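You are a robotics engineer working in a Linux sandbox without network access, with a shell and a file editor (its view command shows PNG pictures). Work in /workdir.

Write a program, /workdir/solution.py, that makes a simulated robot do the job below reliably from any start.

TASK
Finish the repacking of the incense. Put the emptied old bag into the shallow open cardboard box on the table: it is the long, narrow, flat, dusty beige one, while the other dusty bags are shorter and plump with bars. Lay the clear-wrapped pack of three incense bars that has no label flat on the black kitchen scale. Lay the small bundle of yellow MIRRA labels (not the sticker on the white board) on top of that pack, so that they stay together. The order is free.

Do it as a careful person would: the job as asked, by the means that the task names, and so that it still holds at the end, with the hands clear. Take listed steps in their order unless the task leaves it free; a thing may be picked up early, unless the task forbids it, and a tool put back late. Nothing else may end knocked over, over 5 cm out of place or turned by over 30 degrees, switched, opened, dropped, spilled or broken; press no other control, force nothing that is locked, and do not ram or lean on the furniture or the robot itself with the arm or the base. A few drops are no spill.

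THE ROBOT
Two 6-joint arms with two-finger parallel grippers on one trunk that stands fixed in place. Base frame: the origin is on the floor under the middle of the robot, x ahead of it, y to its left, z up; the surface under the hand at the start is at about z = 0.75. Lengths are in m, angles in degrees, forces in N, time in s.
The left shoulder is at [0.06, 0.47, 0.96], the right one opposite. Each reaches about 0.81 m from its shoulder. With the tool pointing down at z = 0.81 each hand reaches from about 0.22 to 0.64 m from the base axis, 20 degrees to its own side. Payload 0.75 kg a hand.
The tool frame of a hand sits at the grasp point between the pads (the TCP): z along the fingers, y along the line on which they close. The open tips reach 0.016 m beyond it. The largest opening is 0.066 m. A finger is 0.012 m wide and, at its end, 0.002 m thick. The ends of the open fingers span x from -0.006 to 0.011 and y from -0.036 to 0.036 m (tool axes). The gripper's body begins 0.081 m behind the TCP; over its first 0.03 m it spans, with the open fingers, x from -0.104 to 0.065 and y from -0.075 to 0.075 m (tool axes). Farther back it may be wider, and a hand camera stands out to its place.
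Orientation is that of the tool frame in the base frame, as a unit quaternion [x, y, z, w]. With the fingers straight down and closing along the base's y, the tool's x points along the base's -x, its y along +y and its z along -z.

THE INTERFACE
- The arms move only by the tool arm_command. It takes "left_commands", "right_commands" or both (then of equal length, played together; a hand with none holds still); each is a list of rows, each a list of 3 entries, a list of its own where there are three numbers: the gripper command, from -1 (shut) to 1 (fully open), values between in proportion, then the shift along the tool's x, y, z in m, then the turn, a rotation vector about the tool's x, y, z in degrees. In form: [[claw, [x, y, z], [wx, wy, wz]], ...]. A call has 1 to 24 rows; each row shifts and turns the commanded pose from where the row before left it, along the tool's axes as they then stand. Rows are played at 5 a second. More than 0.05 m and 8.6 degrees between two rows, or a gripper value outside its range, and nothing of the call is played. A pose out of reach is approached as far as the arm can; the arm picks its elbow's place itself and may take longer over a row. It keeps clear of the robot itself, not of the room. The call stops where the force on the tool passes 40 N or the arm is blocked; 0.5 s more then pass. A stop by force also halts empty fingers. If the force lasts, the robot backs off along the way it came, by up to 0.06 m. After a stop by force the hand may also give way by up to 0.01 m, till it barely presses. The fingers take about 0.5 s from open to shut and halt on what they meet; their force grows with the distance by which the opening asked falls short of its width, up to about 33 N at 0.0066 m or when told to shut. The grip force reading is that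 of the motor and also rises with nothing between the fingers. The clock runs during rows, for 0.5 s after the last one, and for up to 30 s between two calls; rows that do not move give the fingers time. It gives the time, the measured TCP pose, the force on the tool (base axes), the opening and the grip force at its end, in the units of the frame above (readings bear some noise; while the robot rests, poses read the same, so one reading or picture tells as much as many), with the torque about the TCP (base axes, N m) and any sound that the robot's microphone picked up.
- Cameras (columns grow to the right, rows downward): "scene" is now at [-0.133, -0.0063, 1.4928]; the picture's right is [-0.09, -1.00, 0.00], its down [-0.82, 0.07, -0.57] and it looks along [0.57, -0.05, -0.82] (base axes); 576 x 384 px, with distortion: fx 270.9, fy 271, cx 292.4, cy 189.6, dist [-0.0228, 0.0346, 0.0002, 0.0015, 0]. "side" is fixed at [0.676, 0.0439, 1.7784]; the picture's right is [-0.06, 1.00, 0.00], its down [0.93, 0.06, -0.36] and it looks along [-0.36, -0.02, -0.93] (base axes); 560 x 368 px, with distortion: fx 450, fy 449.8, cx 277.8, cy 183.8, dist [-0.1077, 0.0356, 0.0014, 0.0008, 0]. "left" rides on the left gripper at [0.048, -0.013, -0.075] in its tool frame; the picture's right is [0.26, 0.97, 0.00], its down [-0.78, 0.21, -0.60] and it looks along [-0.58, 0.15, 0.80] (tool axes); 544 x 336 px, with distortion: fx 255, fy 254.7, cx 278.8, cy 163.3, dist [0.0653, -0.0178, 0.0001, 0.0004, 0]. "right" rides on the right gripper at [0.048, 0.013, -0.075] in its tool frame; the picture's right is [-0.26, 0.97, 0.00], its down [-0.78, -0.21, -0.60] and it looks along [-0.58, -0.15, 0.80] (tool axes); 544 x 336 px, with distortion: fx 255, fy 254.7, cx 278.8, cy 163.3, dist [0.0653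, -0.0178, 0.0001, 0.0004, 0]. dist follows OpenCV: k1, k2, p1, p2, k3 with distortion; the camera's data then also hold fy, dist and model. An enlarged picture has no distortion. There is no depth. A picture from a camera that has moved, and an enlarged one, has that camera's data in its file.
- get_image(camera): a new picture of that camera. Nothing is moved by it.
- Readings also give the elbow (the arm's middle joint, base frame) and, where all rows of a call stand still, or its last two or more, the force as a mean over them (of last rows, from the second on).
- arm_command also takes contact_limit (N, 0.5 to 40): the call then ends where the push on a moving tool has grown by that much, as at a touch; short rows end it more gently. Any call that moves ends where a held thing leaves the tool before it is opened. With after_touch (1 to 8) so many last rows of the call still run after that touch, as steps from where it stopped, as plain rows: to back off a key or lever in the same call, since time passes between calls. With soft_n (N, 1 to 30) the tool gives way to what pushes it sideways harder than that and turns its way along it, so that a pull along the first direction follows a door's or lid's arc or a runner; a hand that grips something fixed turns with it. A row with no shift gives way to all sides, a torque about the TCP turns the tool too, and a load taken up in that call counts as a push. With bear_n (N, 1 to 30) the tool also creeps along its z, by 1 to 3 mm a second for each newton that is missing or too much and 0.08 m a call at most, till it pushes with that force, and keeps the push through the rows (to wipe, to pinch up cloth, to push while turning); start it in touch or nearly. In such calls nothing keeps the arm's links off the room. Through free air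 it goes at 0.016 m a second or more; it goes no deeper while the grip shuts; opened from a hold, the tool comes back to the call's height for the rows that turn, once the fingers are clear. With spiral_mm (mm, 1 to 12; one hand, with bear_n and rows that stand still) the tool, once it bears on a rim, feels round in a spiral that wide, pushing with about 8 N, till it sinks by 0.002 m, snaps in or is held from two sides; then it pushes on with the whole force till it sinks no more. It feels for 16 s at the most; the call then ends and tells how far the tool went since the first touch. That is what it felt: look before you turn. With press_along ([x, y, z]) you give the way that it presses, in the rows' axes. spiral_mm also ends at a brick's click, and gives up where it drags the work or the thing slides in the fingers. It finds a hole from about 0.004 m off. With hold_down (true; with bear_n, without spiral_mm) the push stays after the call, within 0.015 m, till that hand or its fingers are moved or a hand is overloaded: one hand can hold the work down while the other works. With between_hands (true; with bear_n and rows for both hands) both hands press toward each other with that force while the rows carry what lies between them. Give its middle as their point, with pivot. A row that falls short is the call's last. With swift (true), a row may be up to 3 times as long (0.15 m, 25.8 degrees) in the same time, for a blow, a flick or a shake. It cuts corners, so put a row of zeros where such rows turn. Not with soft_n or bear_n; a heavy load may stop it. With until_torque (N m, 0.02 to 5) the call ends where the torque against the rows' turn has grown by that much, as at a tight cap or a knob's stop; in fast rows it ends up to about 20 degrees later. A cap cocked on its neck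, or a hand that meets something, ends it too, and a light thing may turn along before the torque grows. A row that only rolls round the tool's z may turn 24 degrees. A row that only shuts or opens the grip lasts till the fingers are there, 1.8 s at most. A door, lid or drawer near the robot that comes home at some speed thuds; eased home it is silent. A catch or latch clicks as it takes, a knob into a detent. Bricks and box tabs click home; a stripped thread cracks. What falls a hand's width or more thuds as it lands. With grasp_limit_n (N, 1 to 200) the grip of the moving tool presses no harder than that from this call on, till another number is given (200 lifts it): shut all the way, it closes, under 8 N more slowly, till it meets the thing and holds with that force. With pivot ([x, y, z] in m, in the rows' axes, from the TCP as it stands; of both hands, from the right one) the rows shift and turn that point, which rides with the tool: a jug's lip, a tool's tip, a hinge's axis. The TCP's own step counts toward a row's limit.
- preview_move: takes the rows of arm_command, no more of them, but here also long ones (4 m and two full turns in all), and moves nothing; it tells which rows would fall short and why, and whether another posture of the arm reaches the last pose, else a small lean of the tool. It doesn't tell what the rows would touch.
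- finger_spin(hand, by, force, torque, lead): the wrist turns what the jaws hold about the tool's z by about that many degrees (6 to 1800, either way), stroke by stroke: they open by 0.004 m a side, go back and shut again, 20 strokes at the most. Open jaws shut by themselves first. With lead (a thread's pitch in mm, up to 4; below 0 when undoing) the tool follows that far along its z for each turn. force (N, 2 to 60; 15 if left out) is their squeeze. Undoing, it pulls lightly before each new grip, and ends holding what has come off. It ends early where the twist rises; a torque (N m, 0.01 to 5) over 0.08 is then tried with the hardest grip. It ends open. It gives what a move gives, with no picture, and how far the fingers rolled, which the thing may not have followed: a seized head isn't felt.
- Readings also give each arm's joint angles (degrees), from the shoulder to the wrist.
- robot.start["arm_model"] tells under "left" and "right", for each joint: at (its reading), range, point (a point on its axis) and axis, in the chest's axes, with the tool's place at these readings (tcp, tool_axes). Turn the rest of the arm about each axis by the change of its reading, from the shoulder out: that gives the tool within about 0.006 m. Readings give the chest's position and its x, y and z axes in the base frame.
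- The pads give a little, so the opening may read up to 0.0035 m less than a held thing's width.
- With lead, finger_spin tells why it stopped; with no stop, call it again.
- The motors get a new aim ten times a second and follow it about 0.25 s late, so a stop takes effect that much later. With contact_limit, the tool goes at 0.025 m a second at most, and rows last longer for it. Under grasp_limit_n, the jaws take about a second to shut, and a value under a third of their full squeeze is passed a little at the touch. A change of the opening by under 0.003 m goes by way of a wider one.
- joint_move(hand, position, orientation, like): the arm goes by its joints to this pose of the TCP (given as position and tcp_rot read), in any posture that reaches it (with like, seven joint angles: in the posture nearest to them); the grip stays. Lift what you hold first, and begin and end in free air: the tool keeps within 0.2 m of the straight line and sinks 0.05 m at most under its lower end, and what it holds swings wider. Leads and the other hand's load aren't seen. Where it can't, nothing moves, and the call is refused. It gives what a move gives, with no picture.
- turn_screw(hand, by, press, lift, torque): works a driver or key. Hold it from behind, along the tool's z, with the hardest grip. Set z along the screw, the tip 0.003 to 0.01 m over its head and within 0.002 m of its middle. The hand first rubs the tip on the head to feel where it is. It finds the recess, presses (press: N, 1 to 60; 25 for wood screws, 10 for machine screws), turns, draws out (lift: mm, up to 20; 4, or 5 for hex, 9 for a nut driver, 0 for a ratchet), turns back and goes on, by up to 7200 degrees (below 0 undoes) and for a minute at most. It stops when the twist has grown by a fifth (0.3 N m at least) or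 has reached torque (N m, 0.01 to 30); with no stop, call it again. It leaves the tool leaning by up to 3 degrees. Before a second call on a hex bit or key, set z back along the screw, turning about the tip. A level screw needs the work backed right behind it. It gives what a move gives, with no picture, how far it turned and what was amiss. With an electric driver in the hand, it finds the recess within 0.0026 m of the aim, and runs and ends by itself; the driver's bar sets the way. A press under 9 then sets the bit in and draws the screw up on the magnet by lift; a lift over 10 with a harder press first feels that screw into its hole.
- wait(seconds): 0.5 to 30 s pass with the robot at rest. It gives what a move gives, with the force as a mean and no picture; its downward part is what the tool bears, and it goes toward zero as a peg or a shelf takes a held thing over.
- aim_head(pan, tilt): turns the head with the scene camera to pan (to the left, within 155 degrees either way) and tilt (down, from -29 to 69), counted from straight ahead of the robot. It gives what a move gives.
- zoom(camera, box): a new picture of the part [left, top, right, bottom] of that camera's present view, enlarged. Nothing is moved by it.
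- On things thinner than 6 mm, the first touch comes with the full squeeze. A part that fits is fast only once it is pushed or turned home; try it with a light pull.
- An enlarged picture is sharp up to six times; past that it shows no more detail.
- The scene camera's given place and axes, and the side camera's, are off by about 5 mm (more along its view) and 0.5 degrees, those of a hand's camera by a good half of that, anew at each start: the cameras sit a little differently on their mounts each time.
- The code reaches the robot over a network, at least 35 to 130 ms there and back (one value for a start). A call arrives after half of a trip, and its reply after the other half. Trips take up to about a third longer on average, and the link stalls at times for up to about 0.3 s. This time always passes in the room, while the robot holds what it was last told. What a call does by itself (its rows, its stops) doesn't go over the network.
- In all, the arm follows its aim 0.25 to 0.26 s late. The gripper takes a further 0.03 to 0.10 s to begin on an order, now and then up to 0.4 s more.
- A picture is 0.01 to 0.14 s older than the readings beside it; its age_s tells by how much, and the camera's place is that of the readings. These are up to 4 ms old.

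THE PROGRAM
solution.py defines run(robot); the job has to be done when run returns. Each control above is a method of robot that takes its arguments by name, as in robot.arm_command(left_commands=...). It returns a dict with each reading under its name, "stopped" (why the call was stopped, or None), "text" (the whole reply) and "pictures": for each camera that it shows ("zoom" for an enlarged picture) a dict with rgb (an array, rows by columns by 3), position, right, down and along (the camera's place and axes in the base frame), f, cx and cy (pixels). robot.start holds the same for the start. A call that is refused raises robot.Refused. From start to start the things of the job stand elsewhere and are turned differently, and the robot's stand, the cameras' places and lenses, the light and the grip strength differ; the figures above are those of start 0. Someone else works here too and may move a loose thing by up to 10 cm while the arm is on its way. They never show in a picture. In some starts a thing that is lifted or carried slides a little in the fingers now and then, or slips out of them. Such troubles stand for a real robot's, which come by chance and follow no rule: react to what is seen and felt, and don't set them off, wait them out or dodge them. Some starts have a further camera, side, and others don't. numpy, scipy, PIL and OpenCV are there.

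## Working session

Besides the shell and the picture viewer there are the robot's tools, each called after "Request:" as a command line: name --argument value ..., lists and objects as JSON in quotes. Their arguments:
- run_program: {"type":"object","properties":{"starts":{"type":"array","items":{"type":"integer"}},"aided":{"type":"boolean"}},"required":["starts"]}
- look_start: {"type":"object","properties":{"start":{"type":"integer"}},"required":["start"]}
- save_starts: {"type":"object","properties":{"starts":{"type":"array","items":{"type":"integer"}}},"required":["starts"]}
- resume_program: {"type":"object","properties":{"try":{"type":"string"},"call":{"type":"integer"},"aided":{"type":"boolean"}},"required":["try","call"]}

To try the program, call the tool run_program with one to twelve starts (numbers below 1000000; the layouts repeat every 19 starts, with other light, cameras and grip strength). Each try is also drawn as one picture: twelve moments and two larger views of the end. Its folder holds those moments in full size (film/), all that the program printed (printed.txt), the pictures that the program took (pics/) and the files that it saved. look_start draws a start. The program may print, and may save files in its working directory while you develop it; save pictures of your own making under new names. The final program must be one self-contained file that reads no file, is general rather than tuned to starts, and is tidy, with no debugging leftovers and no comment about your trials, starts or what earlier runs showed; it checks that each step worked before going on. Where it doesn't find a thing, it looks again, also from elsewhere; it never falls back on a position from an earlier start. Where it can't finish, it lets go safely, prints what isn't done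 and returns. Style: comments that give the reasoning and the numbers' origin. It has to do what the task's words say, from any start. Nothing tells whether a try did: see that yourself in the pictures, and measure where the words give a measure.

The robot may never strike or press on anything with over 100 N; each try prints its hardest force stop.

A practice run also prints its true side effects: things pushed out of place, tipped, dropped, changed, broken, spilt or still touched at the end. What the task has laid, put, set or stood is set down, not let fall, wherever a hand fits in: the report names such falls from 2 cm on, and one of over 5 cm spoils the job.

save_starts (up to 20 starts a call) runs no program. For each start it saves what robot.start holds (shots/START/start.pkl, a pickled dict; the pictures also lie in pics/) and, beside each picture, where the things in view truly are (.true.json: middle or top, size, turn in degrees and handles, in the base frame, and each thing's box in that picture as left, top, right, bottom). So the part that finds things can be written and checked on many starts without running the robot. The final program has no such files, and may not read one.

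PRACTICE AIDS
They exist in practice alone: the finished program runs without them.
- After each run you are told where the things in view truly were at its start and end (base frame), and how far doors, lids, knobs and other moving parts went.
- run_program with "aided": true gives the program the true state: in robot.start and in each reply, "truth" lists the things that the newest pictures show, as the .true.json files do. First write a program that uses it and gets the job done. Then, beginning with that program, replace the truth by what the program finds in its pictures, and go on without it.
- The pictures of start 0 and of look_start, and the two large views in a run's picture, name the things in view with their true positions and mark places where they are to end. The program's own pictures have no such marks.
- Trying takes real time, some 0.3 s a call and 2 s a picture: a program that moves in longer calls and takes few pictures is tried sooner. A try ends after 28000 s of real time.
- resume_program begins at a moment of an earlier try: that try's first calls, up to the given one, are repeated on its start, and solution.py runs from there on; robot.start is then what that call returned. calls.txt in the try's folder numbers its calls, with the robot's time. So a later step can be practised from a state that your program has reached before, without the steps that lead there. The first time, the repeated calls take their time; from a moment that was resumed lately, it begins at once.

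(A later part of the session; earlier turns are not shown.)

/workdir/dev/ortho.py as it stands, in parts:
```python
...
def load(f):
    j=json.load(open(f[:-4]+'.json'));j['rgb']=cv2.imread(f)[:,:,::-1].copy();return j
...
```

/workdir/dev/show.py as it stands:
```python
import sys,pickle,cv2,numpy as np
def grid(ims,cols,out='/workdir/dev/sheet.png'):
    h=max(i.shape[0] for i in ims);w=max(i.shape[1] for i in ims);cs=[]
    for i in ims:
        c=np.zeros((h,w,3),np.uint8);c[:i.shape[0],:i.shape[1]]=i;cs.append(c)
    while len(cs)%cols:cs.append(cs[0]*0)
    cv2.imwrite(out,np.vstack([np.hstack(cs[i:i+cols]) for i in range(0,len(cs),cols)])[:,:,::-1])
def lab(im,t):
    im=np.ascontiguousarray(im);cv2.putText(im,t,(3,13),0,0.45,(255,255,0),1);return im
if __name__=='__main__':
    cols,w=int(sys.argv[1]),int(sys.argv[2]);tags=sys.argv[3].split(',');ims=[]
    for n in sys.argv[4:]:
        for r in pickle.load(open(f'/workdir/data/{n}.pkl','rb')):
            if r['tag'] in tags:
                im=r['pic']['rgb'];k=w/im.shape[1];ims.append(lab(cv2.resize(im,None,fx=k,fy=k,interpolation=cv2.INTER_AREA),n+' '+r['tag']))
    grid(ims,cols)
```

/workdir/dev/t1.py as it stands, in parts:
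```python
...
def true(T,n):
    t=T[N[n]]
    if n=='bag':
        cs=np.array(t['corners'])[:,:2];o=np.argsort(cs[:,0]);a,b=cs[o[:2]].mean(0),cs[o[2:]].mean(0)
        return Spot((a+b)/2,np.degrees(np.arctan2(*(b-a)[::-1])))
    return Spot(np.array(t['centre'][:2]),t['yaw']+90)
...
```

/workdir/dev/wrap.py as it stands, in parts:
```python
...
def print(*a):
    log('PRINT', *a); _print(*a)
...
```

```bash
cd /workdir; sed -n 420,900p dev/final.py
```

```text
        if before - hand.place[2] < 0.001 and hand.place[2] - hand.aim[2] > 0.014:
            return


def release(hand):
    """Opens by 8 mm a side, which leaves the neighbours alone, and rises straight up."""
    hand.set_gap(hand.gap + 0.016)
    hand.to(np.append(hand.aim[:2], max(hand.aim[2], hand.place[2])))
    hand.stay()
    hand.to(hand.aim + 0.045 * UP, rows=2)
    play(hand)


def put(hand, goal):
    """Carries the held thing to goal and sets it down, at the tilt at which it was picked up.

    Loaded, the arm hangs 0.02 under its aim. That leaves the thing 0.02 over the goal's surface:
    enough to clear it, and no great fall if it should slip."""
    start = hand.aim[:2] - tcp_at((0, 0), 0, hand.heading, hand.tilt)[:2]
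    turn = goal.angle - hand.heading
    hand.tips_to(start + (goal.xy - start) / 3, goal.base + 0.042, hand.heading + turn / 3)
    hand.tips_to(goal.xy, goal.base + 0.036, goal.angle)
    play(hand)
    rest = tcp_at(goal.xy, goal.base + 0.001, hand.heading, hand.tilt)
    hand.to(rest - 0.009 * UP, step=0.015)
    play(hand)
    lower_until_borne(hand, rest[2])
    release(hand)


def let_go(hand):
    """After trouble: sets down what the hand may still hold, and opens it."""
    if hand.claw == -1:
        try:
            if hand.gap > NOTHING:
                lower_until_borne(hand, tcp_at((0, 0), TABLE, hand.heading, hand.tilt)[2])
        finally:
            release(hand)


Grasp = namedtuple("Grasp", "cost heading tilt across")


def choose_grasp(hand, thing, spot):
    """The most upright grasp across a side that fits between the fingers with room to spare.
    The narrow side is preferred; a slightly skew grasp will do, as the fingers square it."""
    radial = hand.radial(spot.xy)
    grasps = []
    for quarter in range(4):
        across = thing.length if quarter % 2 else thing.width
        off = wrap(spot.angle + 90 * quarter - radial)
        if across < OPEN - 0.01 and abs(off) < 100:
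            for skew in (0, 7, 14):
                heading = radial + off - np.sign(off) * skew
                tilt = max(hand.least_tilt(spot.xy, spot.base + z, heading) for z in (0, 0.06))
                cost = tilt + 0.05 * abs(off) + 10 * (quarter % 2) + 0.6 * skew
                grasps.append(Grasp(cost, heading, tilt, across))
    return min(grasps)


# ---------------------------------------------------------------- the job

class Job:
    def __init__(self, robot):
        self.left, self.right = Hand(robot, "left"), Hand(robot, "right")
        self.eyes = Eyes(robot)
        self.pictures, self.spots, self.pinches = [], {}, 0

    def clear_hands(self):
        """Lets go of everything and parks both arms; tells whether they got there."""
        for _ in range(4):
            try:
                let_go(self.left)
                let_go(self.right)
                park(self.left, self.right)
                return True
            except Trouble as trouble:
                print(f"Trouble in drawing the arms back: {trouble}")
        return False

    def survey(self):
        self.pictures, self.spots = self.eyes.survey(), {}

    def views(self):
        """The survey first; then, for what glare or an arm may hide in it, each hand's camera
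        from two places high over the table."""
        yield self.pictures
        for hand in (self.right, self.left):
            pictures = []
            for y in (0.25, 0.0):
                hand.to(np.array([0.30, y * hand.sign, 1.04]), 0.0, 0.0)
                play(hand)
                pictures.append(self.eyes.snapshot(hand.side))
            park(hand)
            yield from ([picture] for picture in pictures)

    def search(self, thing):
        supports = {PACK: [SCALE], LABELS: [SCALE, PACK]}.get(thing, [])
        supports = [(support, self.locate(support)) for support in supports]
        for pictures in self.views():
            spot = find(pictures, thing)
            if spot:
                # Seen at a slant, a raised thing seems farther off: try it on each support.
                for support, under in supports:
                    top = under.base + support.height
                    raised = find(pictures, thing, spot._replace(base=top), 0.04)
                    if raised and covers(support, under, raised.xy):
                        spot = raised
                return spot
        return None

    def locate(self, thing):
        """Where a thing lay at the last survey, and on what."""
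        if thing not in self.spots:
            self.spots[thing] = self.search(thing)
        if self.spots[thing] is None:
            raise Trouble(f"the {thing.name} is nowhere to be seen")
        return self.spots[thing]

    def sight(self, hand, thing, near):
        """The thing as the hand's own camera sees it. That camera shares the arm's error of up
        to 0.03, so the result is right for this hand in this posture."""
        spot = find([self.eyes.snapshot(hand.side)], thing, near, 0.06)
        if spot is None:
            raise Trouble(f"the {thing.name} is not where it was")
        return spot

    def close_in(self, hand, thing, spot, heading):
        """Hovers just over the thing and follows it, until a look finds it where it was aimed."""
        for _ in range(4):
            tilt = max(hand.tilt, hand.least_tilt(spot.xy, spot.base + 0.06, heading))
            hand.tips_to(spot.xy, spot.base + 0.028, heading, tilt)
            play(hand)
            seen = self.sight(hand, thing, spot)
            along, across = offsets(seen.xy, spot._replace(angle=heading))
            turn = wrap(seen.angle - spot.angle, 180)
            if along < 0.012 and across < 0.005 and abs(turn) < 6:
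                return seen
            if np.hypot(along, across) > 0.04:
                break  # too far to follow this close to the table
            spot, heading = seen, heading + turn
        raise Trouble(f"the {thing.name} has been moved")

    def pick(self, hand, thing, spot):
        """Lifts a thing; returns how far ahead of its middle the fingers hold it."""
        grasp = choose_grasp(hand, thing, spot)
        hover(hand, spot.xy, spot.base, grasp.heading, grasp.tilt)
        seen = self.sight(hand, thing, spot)
        heading = grasp.heading + wrap(seen.angle - spot.angle, 180)
        # Beside the narrow pack, the fingers would sink past its top and take it along.
        lift = 0.005 if thing is LABELS and covers(PACK, self.locate(PACK), spot.xy) else 0.0
        # Fingertips that stop half the thing's height up are on it or on a neighbour: try a
        # little aside. If that is so everywhere, the thing itself lies raised: grip it there.
        for ahead, aside in ((0, 0), (0.12, 0.004), (-0.12, -0.004), (0, 0)):
            hand.set_gap(OPEN)
            seen = self.close_in(hand, thing, seen, heading)
            heading, ahead = hand.heading, ahead * thing.length
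            hand.set_gap(grasp.across + 0.024)
            xy = seen.xy + ahead * unit(heading) + aside * unit(heading + 90)
            if land(hand, xy, seen.base + lift) < 0.0065:
                break
        shut(hand, grasp.across - 0.005, grasp.across + 0.009)  # the pack's wrap adds 0.005
        hand.tips_to(xy, seen.base + 0.055, rows=2)
        play(hand)
        if hand.gap < grasp.across - 0.005:
            raise Trouble(f"the {thing.name} slipped out of the fingers")
        return ahead

    def hand_over(self, thing, spot):
        """If only the left hand reaches the thing, it lays it down within the right one's reach,
        on the free patch of table that is nearest to both. Tells whether it did."""
        tilts = [choose_grasp(hand, thing, spot).tilt for hand in (self.left, self.right)]
        if tilts[1] <= max(tilts[0], STEEPEST):
            return False
        others = [(other, self.locate(other)) for other in (SCALE, BOX, PACK) if other is not thing]
        bag = find(self.pictures, BAG)
        others += [(BAG, bag)] if bag else []
        places = [np.array([x, y]) for x in np.arange(0.38, 0.6, 0.02) for y in np.arange(-0.2, 0.2, 0.02)]
        room = thing.length / 2 + 0.04  # for the thing and the open fingers
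        free = [xy for xy in places if not any(covers(*other, xy, room) for other in others)]
        if not free:
            raise Trouble(f"there is no room to hand the {thing.name} over")
        xy = min(free, key=lambda xy: np.hypot(xy[0] - 0.06, abs(xy[1]) + 0.47))
        self.pick(self.left, thing, spot)
        put(self.left, Spot(xy, self.left.radial(xy), TABLE))
        return True

    def pack_is_on_scale(self):
        pan = pan_of(self.pictures, self.locate(SCALE))
        return np.linalg.norm(self.locate(PACK).xy - pan.xy) < 0.03

    def lay_pack(self):
        """The pack goes on the pan's diagonal, where all of it is borne and it misses the keys."""
        pack, pan = self.locate(PACK), pan_of(self.pictures, self.locate(SCALE))
        if not self.hand_over(PACK, pack):
            ahead = self.pick(self.right, PACK, pack)
            radial = self.right.radial(pan.xy)
            heading = radial + wrap(pan.angle + 45 - radial, 90)
            put(self.right, Spot(pan.xy + ahead * unit(heading), heading, pan.base))

    def labels_are_on_pack(self):
        """Their middle must be over the inner half of the pack's width, and well within its ends."""
        along, across = offsets(self.locate(LABELS).xy, self.locate(PACK))
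        return along < 0.045 and across < 0.011

    def lay_labels(self):
        labels, pack, hand = self.locate(LABELS), self.locate(PACK), self.right
        if self.hand_over(LABELS, labels):
            return
        # Held labels hide the pack from the camera. So sight it beforehand, in the posture in
        # which they will be put down.
        radial = hand.radial(pack.xy)
        heading = radial + wrap(pack.angle - radial, 180)
        top = pack.base + PACK.height
        hover(hand, pack.xy, top, heading, choose_grasp(hand, LABELS, labels).tilt, 0.04)
        seen = self.sight(hand, PACK, pack)
        heading += wrap(seen.angle - heading, 180)
        hand.to(hand.aim + 0.07 * UP)
        self.pick(hand, LABELS, labels)
        put(hand, Spot(seen.xy, heading, top))

    def bag_is_in_box(self):
        """It must stretch through most of the opening; the near wall hides the rest."""
        return stretch_in_box(self.pictures, self.locate(BOX)) > 0.16

    def pinch_bag(self, bag, ahead):
        """Pinches the flat bag up off the table, ahead of its middle. Returns the grip's place
        and the hand's sideways error as its camera shows it."""
        hand = self.left
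        grip = aimed = bag.xy + ahead * unit(bag.angle)
        heading = bag.angle
        tilt = hand.least_tilt(grip, TABLE + 0.03, heading)
        hover(hand, grip, TABLE, heading, tilt, 0.10)
        for last in (False, True):
            seen = self.sight(hand, BAG, bag)
            if np.linalg.norm(seen.xy - bag.xy) > 0.045:
                raise Trouble("the empty bag has been moved")
            # Its far end is seen at too flat an angle to tell distance: correct sideways only.
            aside = unit(seen.angle + 90)
            grip = grip + ((seen.xy - grip) @ aside) * aside
            if not last:
                hand.set_gap(0.054)  # the bag is 0.04 wide, and the box stands close beside it
                hand.tips_to(grip, TABLE + 0.03, seen.angle, tilt)
                play(hand)
        land(hand, grip, TABLE)
        shut(hand, NOTHING, 0.008)  # any wider, and it is a bag with bars in it
        return grip, grip - aimed

    def stow_bag(self):
        """Takes the bag round the box's far corner and draws it in over the far wall.

        The bag is longer than the box and fits only aslant. Its far end is caught on a full bag
        that follows it, so the grip is near that end and stays just high enough to clear the
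        rim: the full bag then slides on the table and stays outside of the box."""
        hand, bag, box = self.left, self.locate(BAG), self.locate(BOX)
        self.pinches += 1
        grip, error = self.pinch_bag(bag, 0.028 + 0.007 * (self.pinches % 3 - 1))
        heading, tilt = hand.heading, min(hand.tilt, 25)
        axis = bag.angle + wrap(box.angle - bag.angle, 180)
        side = np.sign((box.xy - bag.xy) @ unit(axis + 90))
        back, inward = -unit(axis), side * unit(axis + 90)
        corner = box.xy + error - 0.123 * back - 0.103 * inward  # inside, far, on the bag's side
        high = TABLE + 0.175

        def carry(xy, z, turn):
            """A stop by force need not end the carry, as long as the bag is still held."""
            aim = heading - side * turn
            for spare in range(7, -1, -1):
                hand.tips_to(xy, z, aim, max(tilt, hand.least_tilt(xy, z, aim)), step=0.028)
                try:
                    return play(hand)
                except Trouble:
                    if not spare or hand.gap < NOTHING or hand.place[2] < TABLE + 0.04:
                        raise

        carry(grip + 0.025 * unit(heading), TABLE + 0.09, 0)
        carry(corner - 0.035 * back - 0.03 * inward, high, 15)
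        carry(corner - 0.03 * back + 0.06 * inward, high, 35)
        carry(corner + 0.06 * back + 0.085 * inward, high, 37)
        carry(corner + 0.085 * back + 0.095 * inward, TABLE + 0.03, 37)
        hand.set_gap(0.04)
        hand.stay(2)
        hand.to(hand.aim + 0.11 * UP, rows=3)
        play(hand)


def holds(check):
    """A check that cannot be made, because a thing is not to be seen, has not been passed."""
    try:
        return check()
    except Trouble:
        return False


def run(robot):
    job = Job(robot)
    steps = {"laying the pack on the scale": (job.pack_is_on_scale, job.lay_pack),
             "laying the labels on the pack": (job.labels_are_on_pack, job.lay_labels),
             "putting the empty bag into the box": (job.bag_is_in_box, job.stow_bag)}
    attempts = dict.fromkeys(steps, 0)
    undone = list(steps)
    while job.clear_hands():
        job.survey()
        undone = [name for name, (check, _) in steps.items() if not holds(check)]
        name = next((name for name in undone if attempts[name] < ATTEMPTS), None)
        if name is None:
            break
        attempts[name] += 1
        try:
            steps[name][1]()
        except Trouble as trouble:
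            print(f"Trouble in {name}: {trouble}")
    print(f"Not done: {'; '.join(undone)}." if undone else "All three steps are done.")
```

```bash
cd /workdir; ls runs | tail -30; ls runs/020_start107; ls data | head -50; cat dev/pp.py; cat dev/m4.py; cat dev/keep.sh
```

```text
014_start111
015_start100
015_start101
015_start102
015_start103
015_start104
015_start105
015_start106
015_start107
015_start108
015_start109
015_start110
015_start111
016_start111
017_start111
018_start111
019_start108
019_start109
019_start110
019_start111
019_start112
019_start113
019_start114
019_start115
019_start116
019_start117
019_start118
019_start119
020_start107
020_start110
calls.txt
film
film.png
log.txt
pics
printed.txt
solution.py
a100.log
a100.pkl
a101.log
a101.pkl
a102.log
a102.pkl
a103.log
a103.pkl
a104.log
a104.pkl
a105.log
a105.pkl
a106.log
a106.pkl
a107.log
a107.pkl
a108.log
a108.pkl
a109.log
a109.pkl
a110.log
a110.pkl
a111.log
a111.pkl
b100.log
b100.pkl
b101.log
b101.pkl
b102.log
b102.pkl
b103.log
b103.pkl
b104.log
b104.pkl
b105.log
b105.pkl
b106.log
b106.pkl
b107.log
b107.pkl
b108.log
b108.pkl
b109.log
b109.pkl
b110.log
b110.pkl
b111.log
b111.pkl
c100.log
c100.pkl
"""pp.py cols width run:pattern[:from:to] ... -> sheet"""
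import sys,glob,cv2
sys.path.insert(0,'/workdir/dev')
from show import grid,lab
cols,w=int(sys.argv[1]),int(sys.argv[2]);ims=[]
for a in sys.argv[3:]:
    r,pat,*rg=a.split(':');fs=sorted(glob.glob(f'/workdir/runs/{r}/pics/*{pat}*.png'))
    if rg: fs=fs[int(rg[0]):int(rg[1]) if rg[1] else None]
    for f in fs:
        im=cv2.imread(f)[:,:,::-1];k=w/im.shape[1];ims.append(lab(cv2.resize(im,None,fx=k,fy=k,interpolation=cv2.INTER_AREA),r[-3:]+' '+f.split('/')[-1][:-4]))
grid(ims,cols)
import pickle
from collections import namedtuple
import cv2
import numpy as np
from scipy.spatial.transform import Rotation

TABLE = 0.75
UP = np.array([0.0, 0.0, 1.0])
Size = namedtuple("Size", "length width height")
Spot = namedtuple("Spot", "xy angle")
PACK = Size(0.166, 0.049, 0.012)
LABELS = Size(0.048, 0.034, 0.011)
SCALE = Size(0.22, 0.17, 0.018)
BOX = Size(0.26, 0.22, 0.07)
BAG = Size(0.30, 0.042, 0.005)

class Trouble(Exception):
    pass

def unit(angle):
    return np.array([np.cos(np.radians(angle)), np.sin(np.radians(angle))])
def bearing(vector):
    return np.degrees(np.arctan2(vector[1], vector[0]))
def wrap(angle, period=360.0):
    return (angle + period / 2) % period - period / 2
def tool_axes(heading, tilt):
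    y = np.append(unit(heading + 90), 0.0)
    z = np.append(np.sin(np.radians(tilt)) * unit(heading), -np.cos(np.radians(tilt)))
    return np.column_stack([np.cross(y, z), y, z])
def tcp_at(xy, z, heading, tilt):
    axes = tool_axes(heading, tilt)
    return np.append(xy, z + 0.0085 * abs(axes[2, 0])) - 0.016 * axes[:, 2] - 0.0025 * axes[:, 0]

class Hand:
    def __init__(self, robot, side):
        self.robot, self.side = robot, side
        self.sign = 1 if side == "left" else -1
        self.shoulder = np.array([0.06, 0.47 * self.sign, 0.96])
        self.claw, self.rows = 1.0, []
        self.read(robot.start)
        self.rebase()
    def read(self, reply):
        self.place = np.array(reply[self.side + "_position"])
        self.axes = Rotation.from_quat(reply[self.side + "_tcp_rot"]).as_matrix()
        self.gap = reply[self.side + "_finger_gap"]
    def rebase(self):
        self.aim, self.aim_axes = self.place.copy(), self.axes.copy()
        self.heading = bearing(self.axes[:2, 1]) - 90
        self.heading = wrap(self.heading + 45 * self.sign) - 45 * self.sign
        self.tilt = np.degrees(np.arctan2(self.axes[:2, 2] @ unit(self.heading), -self.axes[2, 2]))
    def least_tilt(self, xy, z, heading):
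        for tilt in range(0, 70):
            wrist = tcp_at(xy, z, heading, tilt) - 0.2 * tool_axes(heading, tilt)[:, 2]
            if np.linalg.norm(wrist - self.shoulder) < 0.584:
                return tilt
        return 70
    def to(self, place, heading=None, tilt=None, step=0.048, rows=1):
        heading = self.heading if heading is None else heading
        tilt = self.tilt if tilt is None else tilt
        slack = np.degrees(Rotation.from_matrix(self.aim_axes.T @ tool_axes(self.heading, self.tilt)).magnitude())
        swing = np.hypot(heading - self.heading, tilt - self.tilt)
        count = int(np.ceil(max(rows, np.linalg.norm(place - self.aim) / step, swing / max(8.4 - slack, 1.0))))
        for pose in np.linspace([*self.aim, self.heading, self.tilt], [*place, heading, tilt], count + 1)[1:]:
            axes = tool_axes(*pose[3:])
            turn = Rotation.from_matrix(self.aim_axes.T @ axes).as_rotvec(degrees=True)
            turn *= min(1.0, 8.5 / max(np.linalg.norm(turn), 1e-9))
            self.rows.append([self.claw, (self.aim_axes.T @ (pose[:3] - self.aim)).tolist(), turn.tolist()])
            self.aim, self.aim_axes = pose[:3], self.aim_axes @ Rotation.from_rotvec(turn, degrees=True).as_matrix()
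        self.heading, self.tilt = heading, tilt
    def tips_to(self, xy, z, heading=None, tilt=None, **pace):
        heading = self.heading if heading is None else heading
        tilt = self.tilt if tilt is None else tilt
        self.to(tcp_at(xy, z, heading, tilt), heading, tilt, **pace)
    def set_gap(self, gap):
        self.claw = float(np.clip(gap / 0.033 - 1, -1, 1))
    def stay(self, rows=1):
        self.rows += [[self.claw, [0, 0, 0], [0, 0, 0]]] * rows

def play(*hands, **options):
    count = max(len(hand.rows) for hand in hands)
    for hand in hands:
        hand.stay(count - len(hand.rows))
    queues = {hand.side + "_commands": hand.rows for hand in hands}
    for hand in hands:
        hand.rows = []
    for first in range(0, count, 24):
        reply = hands[0].robot.arm_command(**{name: rows[first:first + 24] for name, rows in queues.items()}, **options)
        for hand in hands:
            hand.read(reply)
            note(hand, reply)
        if reply["stopped"]:
            for hand in hands:
                hand.rebase()
            raise Trouble(reply["stopped"])

def park(*hands):
    for hand in hands:
        if hand.aim[2] < TABLE + 0.16:
            hand.to(np.append(hand.aim[:2], TABLE + 0.16))
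        hand.set_gap(0.066)
        hand.to(np.array([0.30, 0.45 * hand.sign, 1.08]), 0.0, 0.0)
    play(*hands)

def choose_grasp(hand, spot, size):
    radial = bearing(spot.xy - hand.shoulder[:2])
    options = []
    for quarter in range(4):
        across = size.length if quarter % 2 else size.width
        off = wrap(spot.angle + 90 * quarter - radial)
        if across < 0.055 and abs(off) < 100:
            for skew in (0, 7, 14):
                heading = radial + off - np.sign(off) * skew
                tilt = max(hand.least_tilt(spot.xy, z, heading) for z in (TABLE, TABLE + 0.06))
                cost = tilt + 0.05 * abs(off) + 10 * (quarter % 2) + 0.6 * skew
                options.append((cost, heading, tilt, across))
    return min(options)[1:]

def land(hand, xy):
    floor = tcp_at(xy, TABLE, hand.heading, hand.tilt)
    hand.to(floor + 0.012 * UP)
    hand.to(floor - 0.013 * UP, rows=2)
    hand.stay()
    hand.to(floor + 0.002 * UP)
    play(hand)
    log('   landed', round((hand.place[2] - floor[2]) * 1000, 1))
    return hand.place[2] - floor[2]

def pick(hand, spot, size, name):
    heading, tilt, across = choose_grasp(hand, spot, size)
    log('pick', name, hand.side, spot, heading, tilt, across)
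    hand.set_gap(0.066)
    for height in (0.085, 0.028):
        back = -np.tan(np.radians(tilt)) * height * unit(heading)
        if hand.aim[2] > TABLE + 0.2:
            hand.tips_to(spot.xy + back, TABLE + 0.13, heading, tilt)
        hand.tips_to(spot.xy + back, TABLE + height, heading, tilt)
        play(hand)
        seen = sight(hand, spot, size, TABLE, name)
        heading += wrap(seen.angle - spot.angle, 180)
        spot = seen
    hand.set_gap(across + 0.024)
    hand.tips_to(spot.xy, TABLE + 0.022, heading, tilt)
    rest = land(hand, spot.xy)
    snap(hand, 'landed ' + name)
    hand.set_gap(0)
    hand.stay()
    hand.tips_to(spot.xy, TABLE + 0.055, rows=2)
    play(hand)
    snap(hand, 'lifted ' + name)
    if abs(hand.gap - across) > 0.006:
        raise Trouble("no hold")
    return rest

def put(hand, xy, heading, level, rest, name):
    width = hand.gap
    hand.tips_to(xy, level + 0.034, heading)
    play(hand)
    snap(hand, 'carried ' + name)
    goal = tcp_at(xy, level + rest, hand.heading, hand.tilt)
    hand.to(goal - 0.009 * UP, step=0.015)
    play(hand)
    for _ in range(3):
        above = hand.place[2] - goal[2]
        log('   above', round(above * 1000, 1))
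        if above < 0.002:
            break
        hand.to(hand.aim - 0.005 * UP)
        play(hand)
        if above - (hand.place[2] - goal[2]) < 0.001:
            break
    hand.set_gap(width + 0.016)
    hand.to(goal)
    hand.stay()
    hand.to(goal + 0.045 * UP, rows=2)
    hand.set_gap(0.066)
    hand.tips_to(xy - 0.03 * unit(heading), level + 0.11)
    play(hand)
    snap(hand, 'put ' + name)

def stow_bag(hand, bag, box, V):
    step, H, J, I = V
    along = unit(bag.angle)
    grip = bag.xy + 0.028 * along
    heading = bag.angle
    tilt = hand.least_tilt(grip, TABLE + 0.03, heading)
    log('bag', grip, heading, tilt, V)
    hand.set_gap(0.066)
    back = -0.03 * along
    hand.tips_to(grip + back, TABLE + 0.16, heading, hand.least_tilt(grip + back, TABLE + 0.16, heading))
    hand.tips_to(grip + back, TABLE + 0.10, heading, hand.least_tilt(grip + back, TABLE + 0.10, heading))
    play(hand)
    snap(hand, 'hover bag')
    hand.set_gap(0.054)
    hand.tips_to(grip, TABLE + 0.03, heading, tilt)
    play(hand)
    snap(hand, 'low bag')
    land(hand, grip)
    hand.set_gap(0)
    hand.stay()
    play(hand)
    a = wrap(box.angle, 180); out, left = unit(a), unit(a + 90)
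    corner = box.xy + 0.123 * out - 0.103 * left
    at = lambda i, j: corner - i * out + j * left
    way = [(grip + 0.025 * along, 0.84, heading), (at(-0.035, -0.03), H, -10), (at(-0.03, J), H, -30),
           (at(I, J + 0.025), H, -32), (at(I + 0.025, J + 0.035), 0.78, -32)]
    for k, (xy, z, h) in enumerate(way):
        for attempt in range(5):
            hand.tips_to(xy, z, h, max(min(tilt, 25), hand.least_tilt(xy, z, h)), step=step)
            try:
                play(hand); break
            except Trouble as e:
                print('W', k, str(e)[60:80])
                if hand.gap < 0.0006: raise
        if k > 1: watch(hand.robot, 'W%d' % k, corner)
        if k in (0, 3): snap(hand, 'W%d bag' % k)
    hand.set_gap(0.04)
    hand.stay(2)
    hand.to(hand.aim + 0.11 * UP, rows=3)
    hand.set_gap(0.066)
    hand.to(np.array([0.30, 0.45, 1.08]), 0.0, 0.0)
    play(hand)
    watch(hand.robot, 'end', corner)

# ---- dev stub
np.set_printoptions(precision=4, suppress=True, linewidth=200)
_log = open('log.txt', 'w'); REC = []; TRUTH = {}; SC = {}
def log(*a):
    _log.write(' '.join(str(x) for x in a) + '\n'); _log.flush()
def note(hand, r):
    log(f"{hand.side[0]} t={r['time']} p={hand.place} err={((hand.place-hand.aim)*1000).round(1)} h={hand.heading:.0f} a={hand.tilt:.0f} F={r[hand.side+'_contact_force']} gap={hand.gap} gf={r[hand.side+'_grasp_force']} {(r['stopped'] or '')[:150]}")
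def keep(tag, r, cam, hand=None):
    for t in r.get('truth', []): TRUTH[t['name']] = t
    REC.append(dict(tag=tag, pic=r['pictures'][cam], truth=r.get('truth'), all=dict(TRUTH), hand=hand and dict(side=hand.side, place=hand.place, axes=hand.axes, gap=hand.gap, heading=hand.heading, tilt=hand.tilt)))
    return r['pictures'][cam]
def snap(hand, tag):
    return keep(tag, hand.robot.get_image(camera=hand.side), hand.side, hand)
NAMES = dict(pack='unlabelled incense pack', labels='bundle of mirra labels')
def true_spot(n):
    t = TRUTH[NAMES.get(n, n)]; return Spot(np.array(t['centre'][:2]), t['yaw'] + 90)
def sight(hand, spot, size, level, name):
    snap(hand, 'sight ' + name); s = true_spot(name)
    if np.linalg.norm(s.xy - spot.xy) > 0.005: log('MOVED', spot, s)
    return s
def zoom_at(robot, cam, P, f, tag):
    pic = SC[cam]; d = np.array(P) - pic['position']; z = d @ pic['along']
    u, v = pic['cx'] + pic['f'] * (d @ pic['right']) / z, pic['cy'] + pic['f'] * (d @ pic['down']) / z
    H, W = pic['rgb'].shape[:2]; w = W * pic['f'] / f / 2; h = H * pic['f'] / f / 2
    u = np.clip(u, w, W - w); v = np.clip(v, h, H - h)
    r = robot.zoom(camera=cam, box=[int(u - w), int(v - h), int(u + w), int(v + h)]); keep(tag, r, 'zoom'); return r
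def watch(robot, tag, corner):
    r = zoom_at(robot, 'side' if 'side' in SC else 'scene', [*corner, 0.8], 1100, 'watch ' + tag)
    for t in r['truth']:
        if t['name'] in ('empty dusty bag', 'dusty pino bag', 'open order box', 'pino incense bar'): log('    ', tag, t['name'], t['centre'], t.get('corners', t.get('yaw')), t.get('top_z'))
def survey(robot, tag):
    for y in (0.35, 0, -0.35): zoom_at(robot, 'scene', [0.48, y, 0.75], 800, tag)
def run(robot):
    try: job(robot)
    except Trouble as e: log('TROUBLE', e); print('TROUBLE', e)
    finally: pickle.dump(REC, open('rec.pkl', 'wb'))
def job(robot):
    keys = [.1161,.1394,.136,.1481,.0988,.1429,.0925,.2292,.1016,.112,.1881,.1187,.0587,.0912,.2092,.0798,.1353,.1015,.0851,.0848]
    k = int(np.argmin(abs(np.array(keys) - robot.start['left_position'][1])))
    k -= 8; V = [(0.015, 0.028)[k % 2], (0.915, 0.925, 0.935)[k % 3], (0.05, 0.065)[k // 2 % 2], (0.05, 0.065)[k // 6]]; print(V)
    for t in robot.start['truth']: TRUTH[t['name']] = t
    left, right = Hand(robot, 'left'), Hand(robot, 'right')
    park(left, right)
    robot.aim_head(pan=0, tilt=50)
    SC['scene'] = keep('scene', robot.get_image(camera='scene'), 'scene')
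    if 'side' in robot.start['pictures']: SC['side'] = robot.start['pictures']['side']
    box = true_spot('open order box')
    cs = np.array(TRUTH['empty dusty bag']['corners'])[:, :2]; o = np.argsort(cs[:, 0]); n, f = cs[o[:2]].mean(0), cs[o[2:]].mean(0)
    bag = Spot((n + f) / 2, bearing(f - n))
    stow_bag(left, bag, box, V)
    survey(robot, 'final')
#!/bin/bash
# keep.sh RUN PREFIX
for d in /workdir/runs/$1_start*; do n=${d##*start}; cp $d/rec.pkl /workdir/data/$2$n.pkl 2>/dev/null; cp $d/log.txt /workdir/data/$2$n.log 2>/dev/null; done
```

View /workdir/start0/pics/000_side.png

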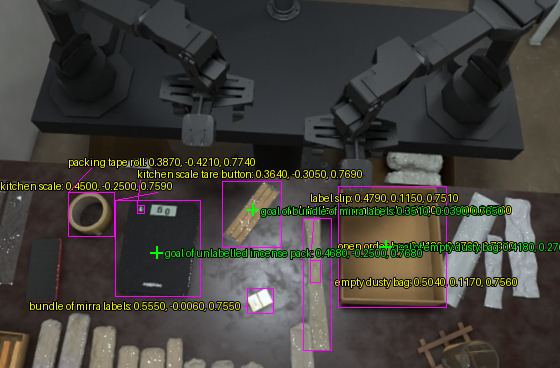

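```bash
cd /workdir; cat dev/show.py; python - <<'E'
import pickle
R=pickle.load(open('data/d109.pkl','rb'))
for r in R: print(r['tag'], r['pic']['rgb'].shape)
for n,t in R[-1]['all'].items(): print(n, {k:v for k,v in t.items() if k not in('name','box')})
E
```

```text
import sys,pickle,cv2,numpy as np
def grid(ims,cols,out='/workdir/dev/sheet.png'):
    h=max(i.shape[0] for i in ims);w=max(i.shape[1] for i in ims);cs=[]
    for i in ims:
        c=np.zeros((h,w,3),np.uint8);c[:i.shape[0],:i.shape[1]]=i;cs.append(c)
    while len(cs)%cols:cs.append(cs[0]*0)
    cv2.imwrite(out,np.vstack([np.hstack(cs[i:i+cols]) for i in range(0,len(cs),cols)])[:,:,::-1])
def lab(im,t):
    im=np.ascontiguousarray(im);cv2.putText(im,t,(3,13),0,0.45,(255,255,0),1);return im
if __name__=='__main__':
    cols,w=int(sys.argv[1]),int(sys.argv[2]);tags=sys.argv[3].split(',');ims=[]
    for n in sys.argv[4:]:
        for r in pickle.load(open(f'/workdir/data/{n}.pkl','rb')):
            if r['tag'] in tags:
                im=r['pic']['rgb'];k=w/im.shape[1];ims.append(lab(cv2.resize(im,None,fx=k,fy=k,interpolation=cv2.INTER_AREA),n+' '+r['tag']))
    grid(ims,cols)
scene (384, 576, 3)
hover bag (336, 544, 3)
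low bag (336, 544, 3)
W0 bag (336, 544, 3)
watch W2 (369, 560, 3)
watch W3 (369, 560, 3)
W3 bag (336, 544, 3)
watch W4 (369, 560, 3)
watch end (369, 560, 3)
final (384, 576, 3)
final (384, 576, 3)
final (384, 576, 3)
empty dusty bag {'centre': [0.454, 0.203, 0.789], 'corners': [[0.562, 0.166, 0.827], [0.337, 0.273, 0.757], [0.325, 0.25, 0.792], [0.54, 0.126, 0.819]], 'top_z': 0.832}
order box {'top': [0.418, 0.226, 0.756], 'size': [0.206, 0.246], 'yaw': -89.0}
unlabelled incense pack {'centre': [0.45, -0.063, 0.756], 'size': [0.049, 0.166, 0.012], 'yaw': 171.0, 'tilt': 0, 'foot_top_z': [0.75, 0.762]}
kitchen scale pan {'top': [0.468, -0.3, 0.768], 'size': [0.146, 0.14], 'yaw': -90.0}
bundle of mirra labels {'centre': [0.584, -0.116, 0.755], 'size': [0.034, 0.048, 0.011], 'yaw': 140.0, 'tilt': 0, 'foot_top_z': [0.75, 0.761]}
open order box {'centre': [0.418, 0.226, 0.787], 'size': [0.22, 0.26, 0.07], 'yaw': -89.0, 'tilt': 1, 'foot_top_z': [0.75, 0.825]}
label slip {'centre': [0.432, 0.213, 0.769], 'corners': [[0.457, 0.211, 0.766], [0.414, 0.231, 0.762], [0.406, 0.215, 0.773], [0.449, 0.195, 0.777]], 'top_z': 0.777, 'own_corners': [[0.406, 0.215, 0.773], [0.414, 0.231, 0.762], [0.457, 0.211, 0.766], [0.449, 0.195, 0.777]], 'lies_open': 1.0}
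kitchen scale {'centre': [0.45, -0.3, 0.759], 'size': [0.17, 0.22, 0.018], 'yaw': -90.0, 'tilt': 0, 'foot_top_z': [0.75, 0.768]}
kitchen scale tare button {'centre': [0.364, -0.355, 0.769], 'handles': [[0.364, -0.355, 0.771]], 'moves': 'slides', 'axis': [0.0, 0.0, -1.0], 'now': -0.0, 'shut_open': [0.0, 0.002]}
sealed bundle of cellophane bags {'centre': [0.404, 0.421, 0.752], 'corners': [[0.547, 0.387, 0.753], [0.294, 0.518, 0.753], [0.262, 0.456, 0.753], [0.514, 0.324, 0.752]], 'top_z': 0.753, 'own_corners': [[0.294, 0.518, 0.753], [0.262, 0.456, 0.753], [0.514, 0.324, 0.752], [0.547, 0.387, 0.753]], 'lies_open': 1.0}
new cellophane bag {'centre': [0.438, -0.675, 0.75], 'corners': [[0.566, -0.703, 0.75], [0.564, -0.638, 0.75], [0.304, -0.647, 0.75], [0.306, -0.712, 0.75]], 'top_z': 0.751}
packing tape roll {'centre': [0.387, -0.471, 0.774], 'size': [0.095, 0.094, 0.048], 'yaw': -90.0, 'tilt': 0, 'foot_top_z': [0.75, 0.798]}
pino incense bar {'centre': [0.612, 0.107, 0.78], 'size': [0.015, 0.165, 0.012], 'yaw': 42.0, 'tilt': 163, 'foot_top_z': [0.75, 0.811]}
dusty pino bag {'centre': [0.591, 0.14, 0.797], 'corners': [[0.67, 0.091, 0.756], [0.542, 0.21, 0.833], [0.516, 0.182, 0.818], [0.643, 0.058, 0.768]], 'top_z': 0.843}
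crumpled empty bag {'centre': [0.459, 0.482, 0.757], 'corners': [[0.544, 0.492, 0.758], [0.375, 0.511, 0.753], [0.37, 0.474, 0.756], [0.539, 0.451, 0.756]], 'top_z': 0.766}
mobile phone {'centre': [0.525, -0.565, 0.754], 'size': [0.073, 0.152, 0.009], 'yaw': -82.0, 'tilt': 0, 'foot_top_z': [0.75, 0.759]}
dark brown glass tumbler {'centre': [0.66, 0.375, 0.825], 'size': [0.076, 0.074, 0.125], 'yaw': -90.0, 'tilt': 0, 'foot_top_z': [0.762, 0.887]}
pino label slip {'centre': [0.622, 0.111, 0.767], 'corners': [[0.648, 0.108, 0.753], [0.618, 0.139, 0.775], [0.595, 0.114, 0.779], [0.627, 0.083, 0.762]], 'top_z': 0.779, 'own_corners': [[0.595, 0.114, 0.779], [0.618, 0.139, 0.775], [0.648, 0.108, 0.753], [0.627, 0.083, 0.762]], 'lies_open': 1.0}
rosa incense bar {'centre': [0.791, 0.0, 0.756], 'size': [0.014, 0.165, 0.012], 'yaw': -84.0, 'tilt': 0, 'foot_top_z': [0.75, 0.762]}
canela incense bar {'centre': [0.79, 0.123, 0.756], 'size': [0.014, 0.165, 0.012], 'yaw': -79.0, 'tilt': 0, 'foot_top_z': [0.75, 0.762]}
dusty rosa bag {'centre': [0.802, 0.008, 0.757], 'corners': [[0.907, -0.008, 0.752], [0.901, 0.046, 0.752], [0.695, 0.015, 0.757], [0.699, -0.021, 0.758]], 'top_z': 0.768}
palo santo incense bar {'centre': [0.799, 0.189, 0.758], 'size': [0.017, 0.165, 0.015], 'yaw': -63.0, 'tilt': 0, 'foot_top_z': [0.75, 0.765]}
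wooden lattice trivet {'centre': [0.66, 0.375, 0.756], 'size': [0.135, 0.135, 0.012], 'yaw': -66.0, 'tilt': 0, 'foot_top_z': [0.75, 0.762]}
```

```bash
cd /workdir; python dev/show.py 3 560 "hover bag,low bag,W0 bag,watch W2,watch W3,W3 bag,watch W4,watch end" d109; cat runs/020_start107/printed.txt | tail -30
```

```text
All three steps are done.
```

View /workdir/dev/sheet.png

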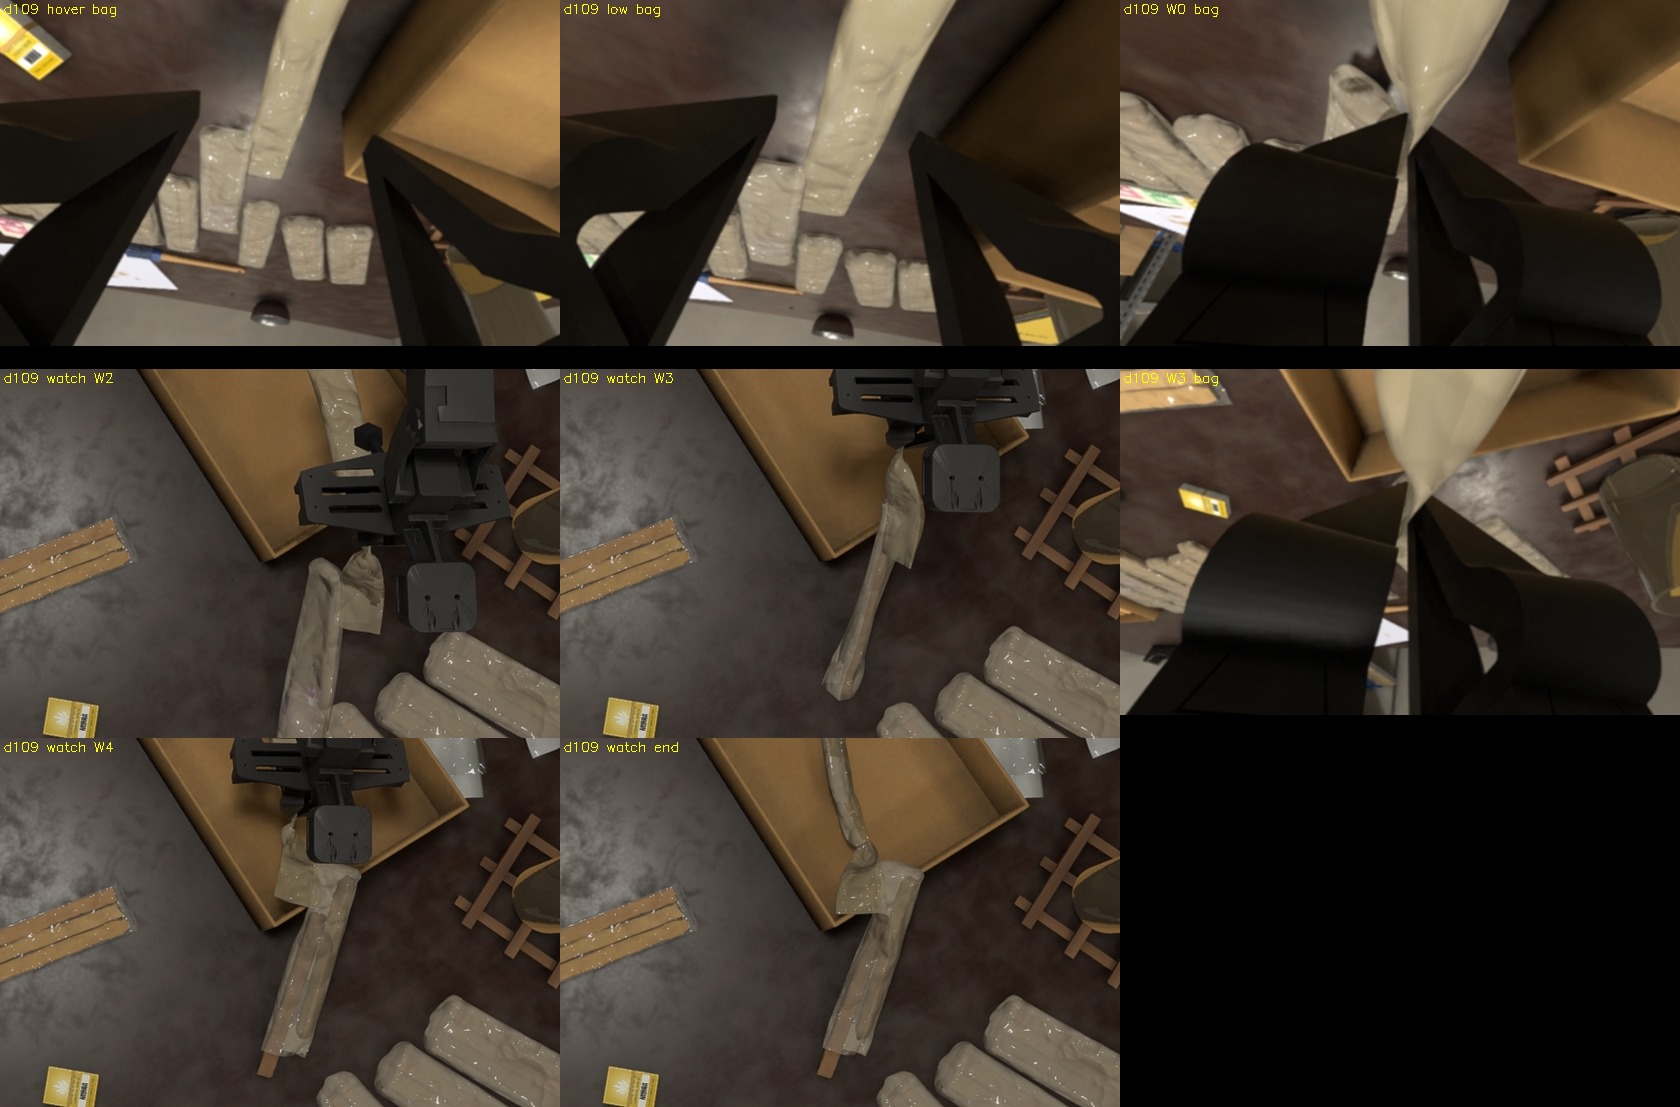

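```bash
cd /workdir; python - <<'E'
import json,glob
for s in (109,107,100,101,102):
    seen={}
    for f in glob.glob(f'shots/{s}/**/*.true.json',recursive=True):
        d=json.load(open(f))
        for t in (d if isinstance(d,list) else d.get('things',d)):
            seen[t['name']]=t
    print('---',s)
    for n,t in seen.items():
        if s==109 and 'centre' in t and t['centre'][0]>0.5 and -0.2<t['centre'][1]<0.6 or n in('empty dusty bag','dusty pino bag','open order box','pino incense bar'):
            print(n,{k:v for k,v in t.items() if k in('centre','corners','size','yaw','top_z')})
E
```

```text
--- 109
empty dusty bag {'centre': [0.504, 0.066, 0.756], 'corners': [[0.654, 0.057, 0.753], [0.65, 0.104, 0.753], [0.351, 0.073, 0.752], [0.356, 0.031, 0.752]], 'top_z': 0.765}
bundle of mirra labels {'centre': [0.584, -0.116, 0.755], 'size': [0.034, 0.048, 0.011], 'yaw': 140.0}
open order box {'centre': [0.418, 0.226, 0.787], 'size': [0.22, 0.26, 0.07], 'yaw': -89.0}
pino incense bar {'centre': [0.695, 0.039, 0.756], 'size': [0.015, 0.165, 0.012], 'yaw': -82.0}
dusty pino bag {'centre': [0.705, 0.049, 0.757], 'corners': [[0.81, 0.035, 0.751], [0.803, 0.091, 0.752], [0.598, 0.054, 0.756], [0.606, 0.016, 0.757]], 'top_z': 0.768}
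--- 107
empty dusty bag {'centre': [0.554, 0.217, 0.756], 'corners': [[0.704, 0.207, 0.753], [0.7, 0.254, 0.753], [0.401, 0.223, 0.752], [0.406, 0.181, 0.752]], 'top_z': 0.765}
open order box {'centre': [0.468, 0.376, 0.787], 'size': [0.22, 0.26, 0.07], 'yaw': -89.0}
--- 100
empty dusty bag {'centre': [0.504, 0.067, 0.756], 'corners': [[0.654, 0.057, 0.753], [0.65, 0.104, 0.753], [0.351, 0.073, 0.752], [0.356, 0.031, 0.752]], 'top_z': 0.765}
open order box {'centre': [0.418, 0.226, 0.787], 'size': [0.22, 0.26, 0.07], 'yaw': -89.0}
--- 101
empty dusty bag {'centre': [0.504, 0.066, 0.756], 'corners': [[0.654, 0.057, 0.753], [0.65, 0.104, 0.753], [0.351, 0.073, 0.752], [0.356, 0.031, 0.752]], 'top_z': 0.765}
open order box {'centre': [0.418, 0.226, 0.787], 'size': [0.22, 0.26, 0.07], 'yaw': -89.0}
pino incense bar {'centre': [0.69, 0.055, 0.756], 'size': [0.015, 0.165, 0.012], 'yaw': -82.0}
--- 102
empty dusty bag {'centre': [0.504, 0.066, 0.756], 'corners': [[0.654, 0.057, 0.753], [0.65, 0.104, 0.753], [0.351, 0.073, 0.752], [0.356, 0.031, 0.752]], 'top_z': 0.765}
open order box {'centre': [0.418, 0.226, 0.787], 'size': [0.22, 0.26, 0.07], 'yaw': -89.0}
```

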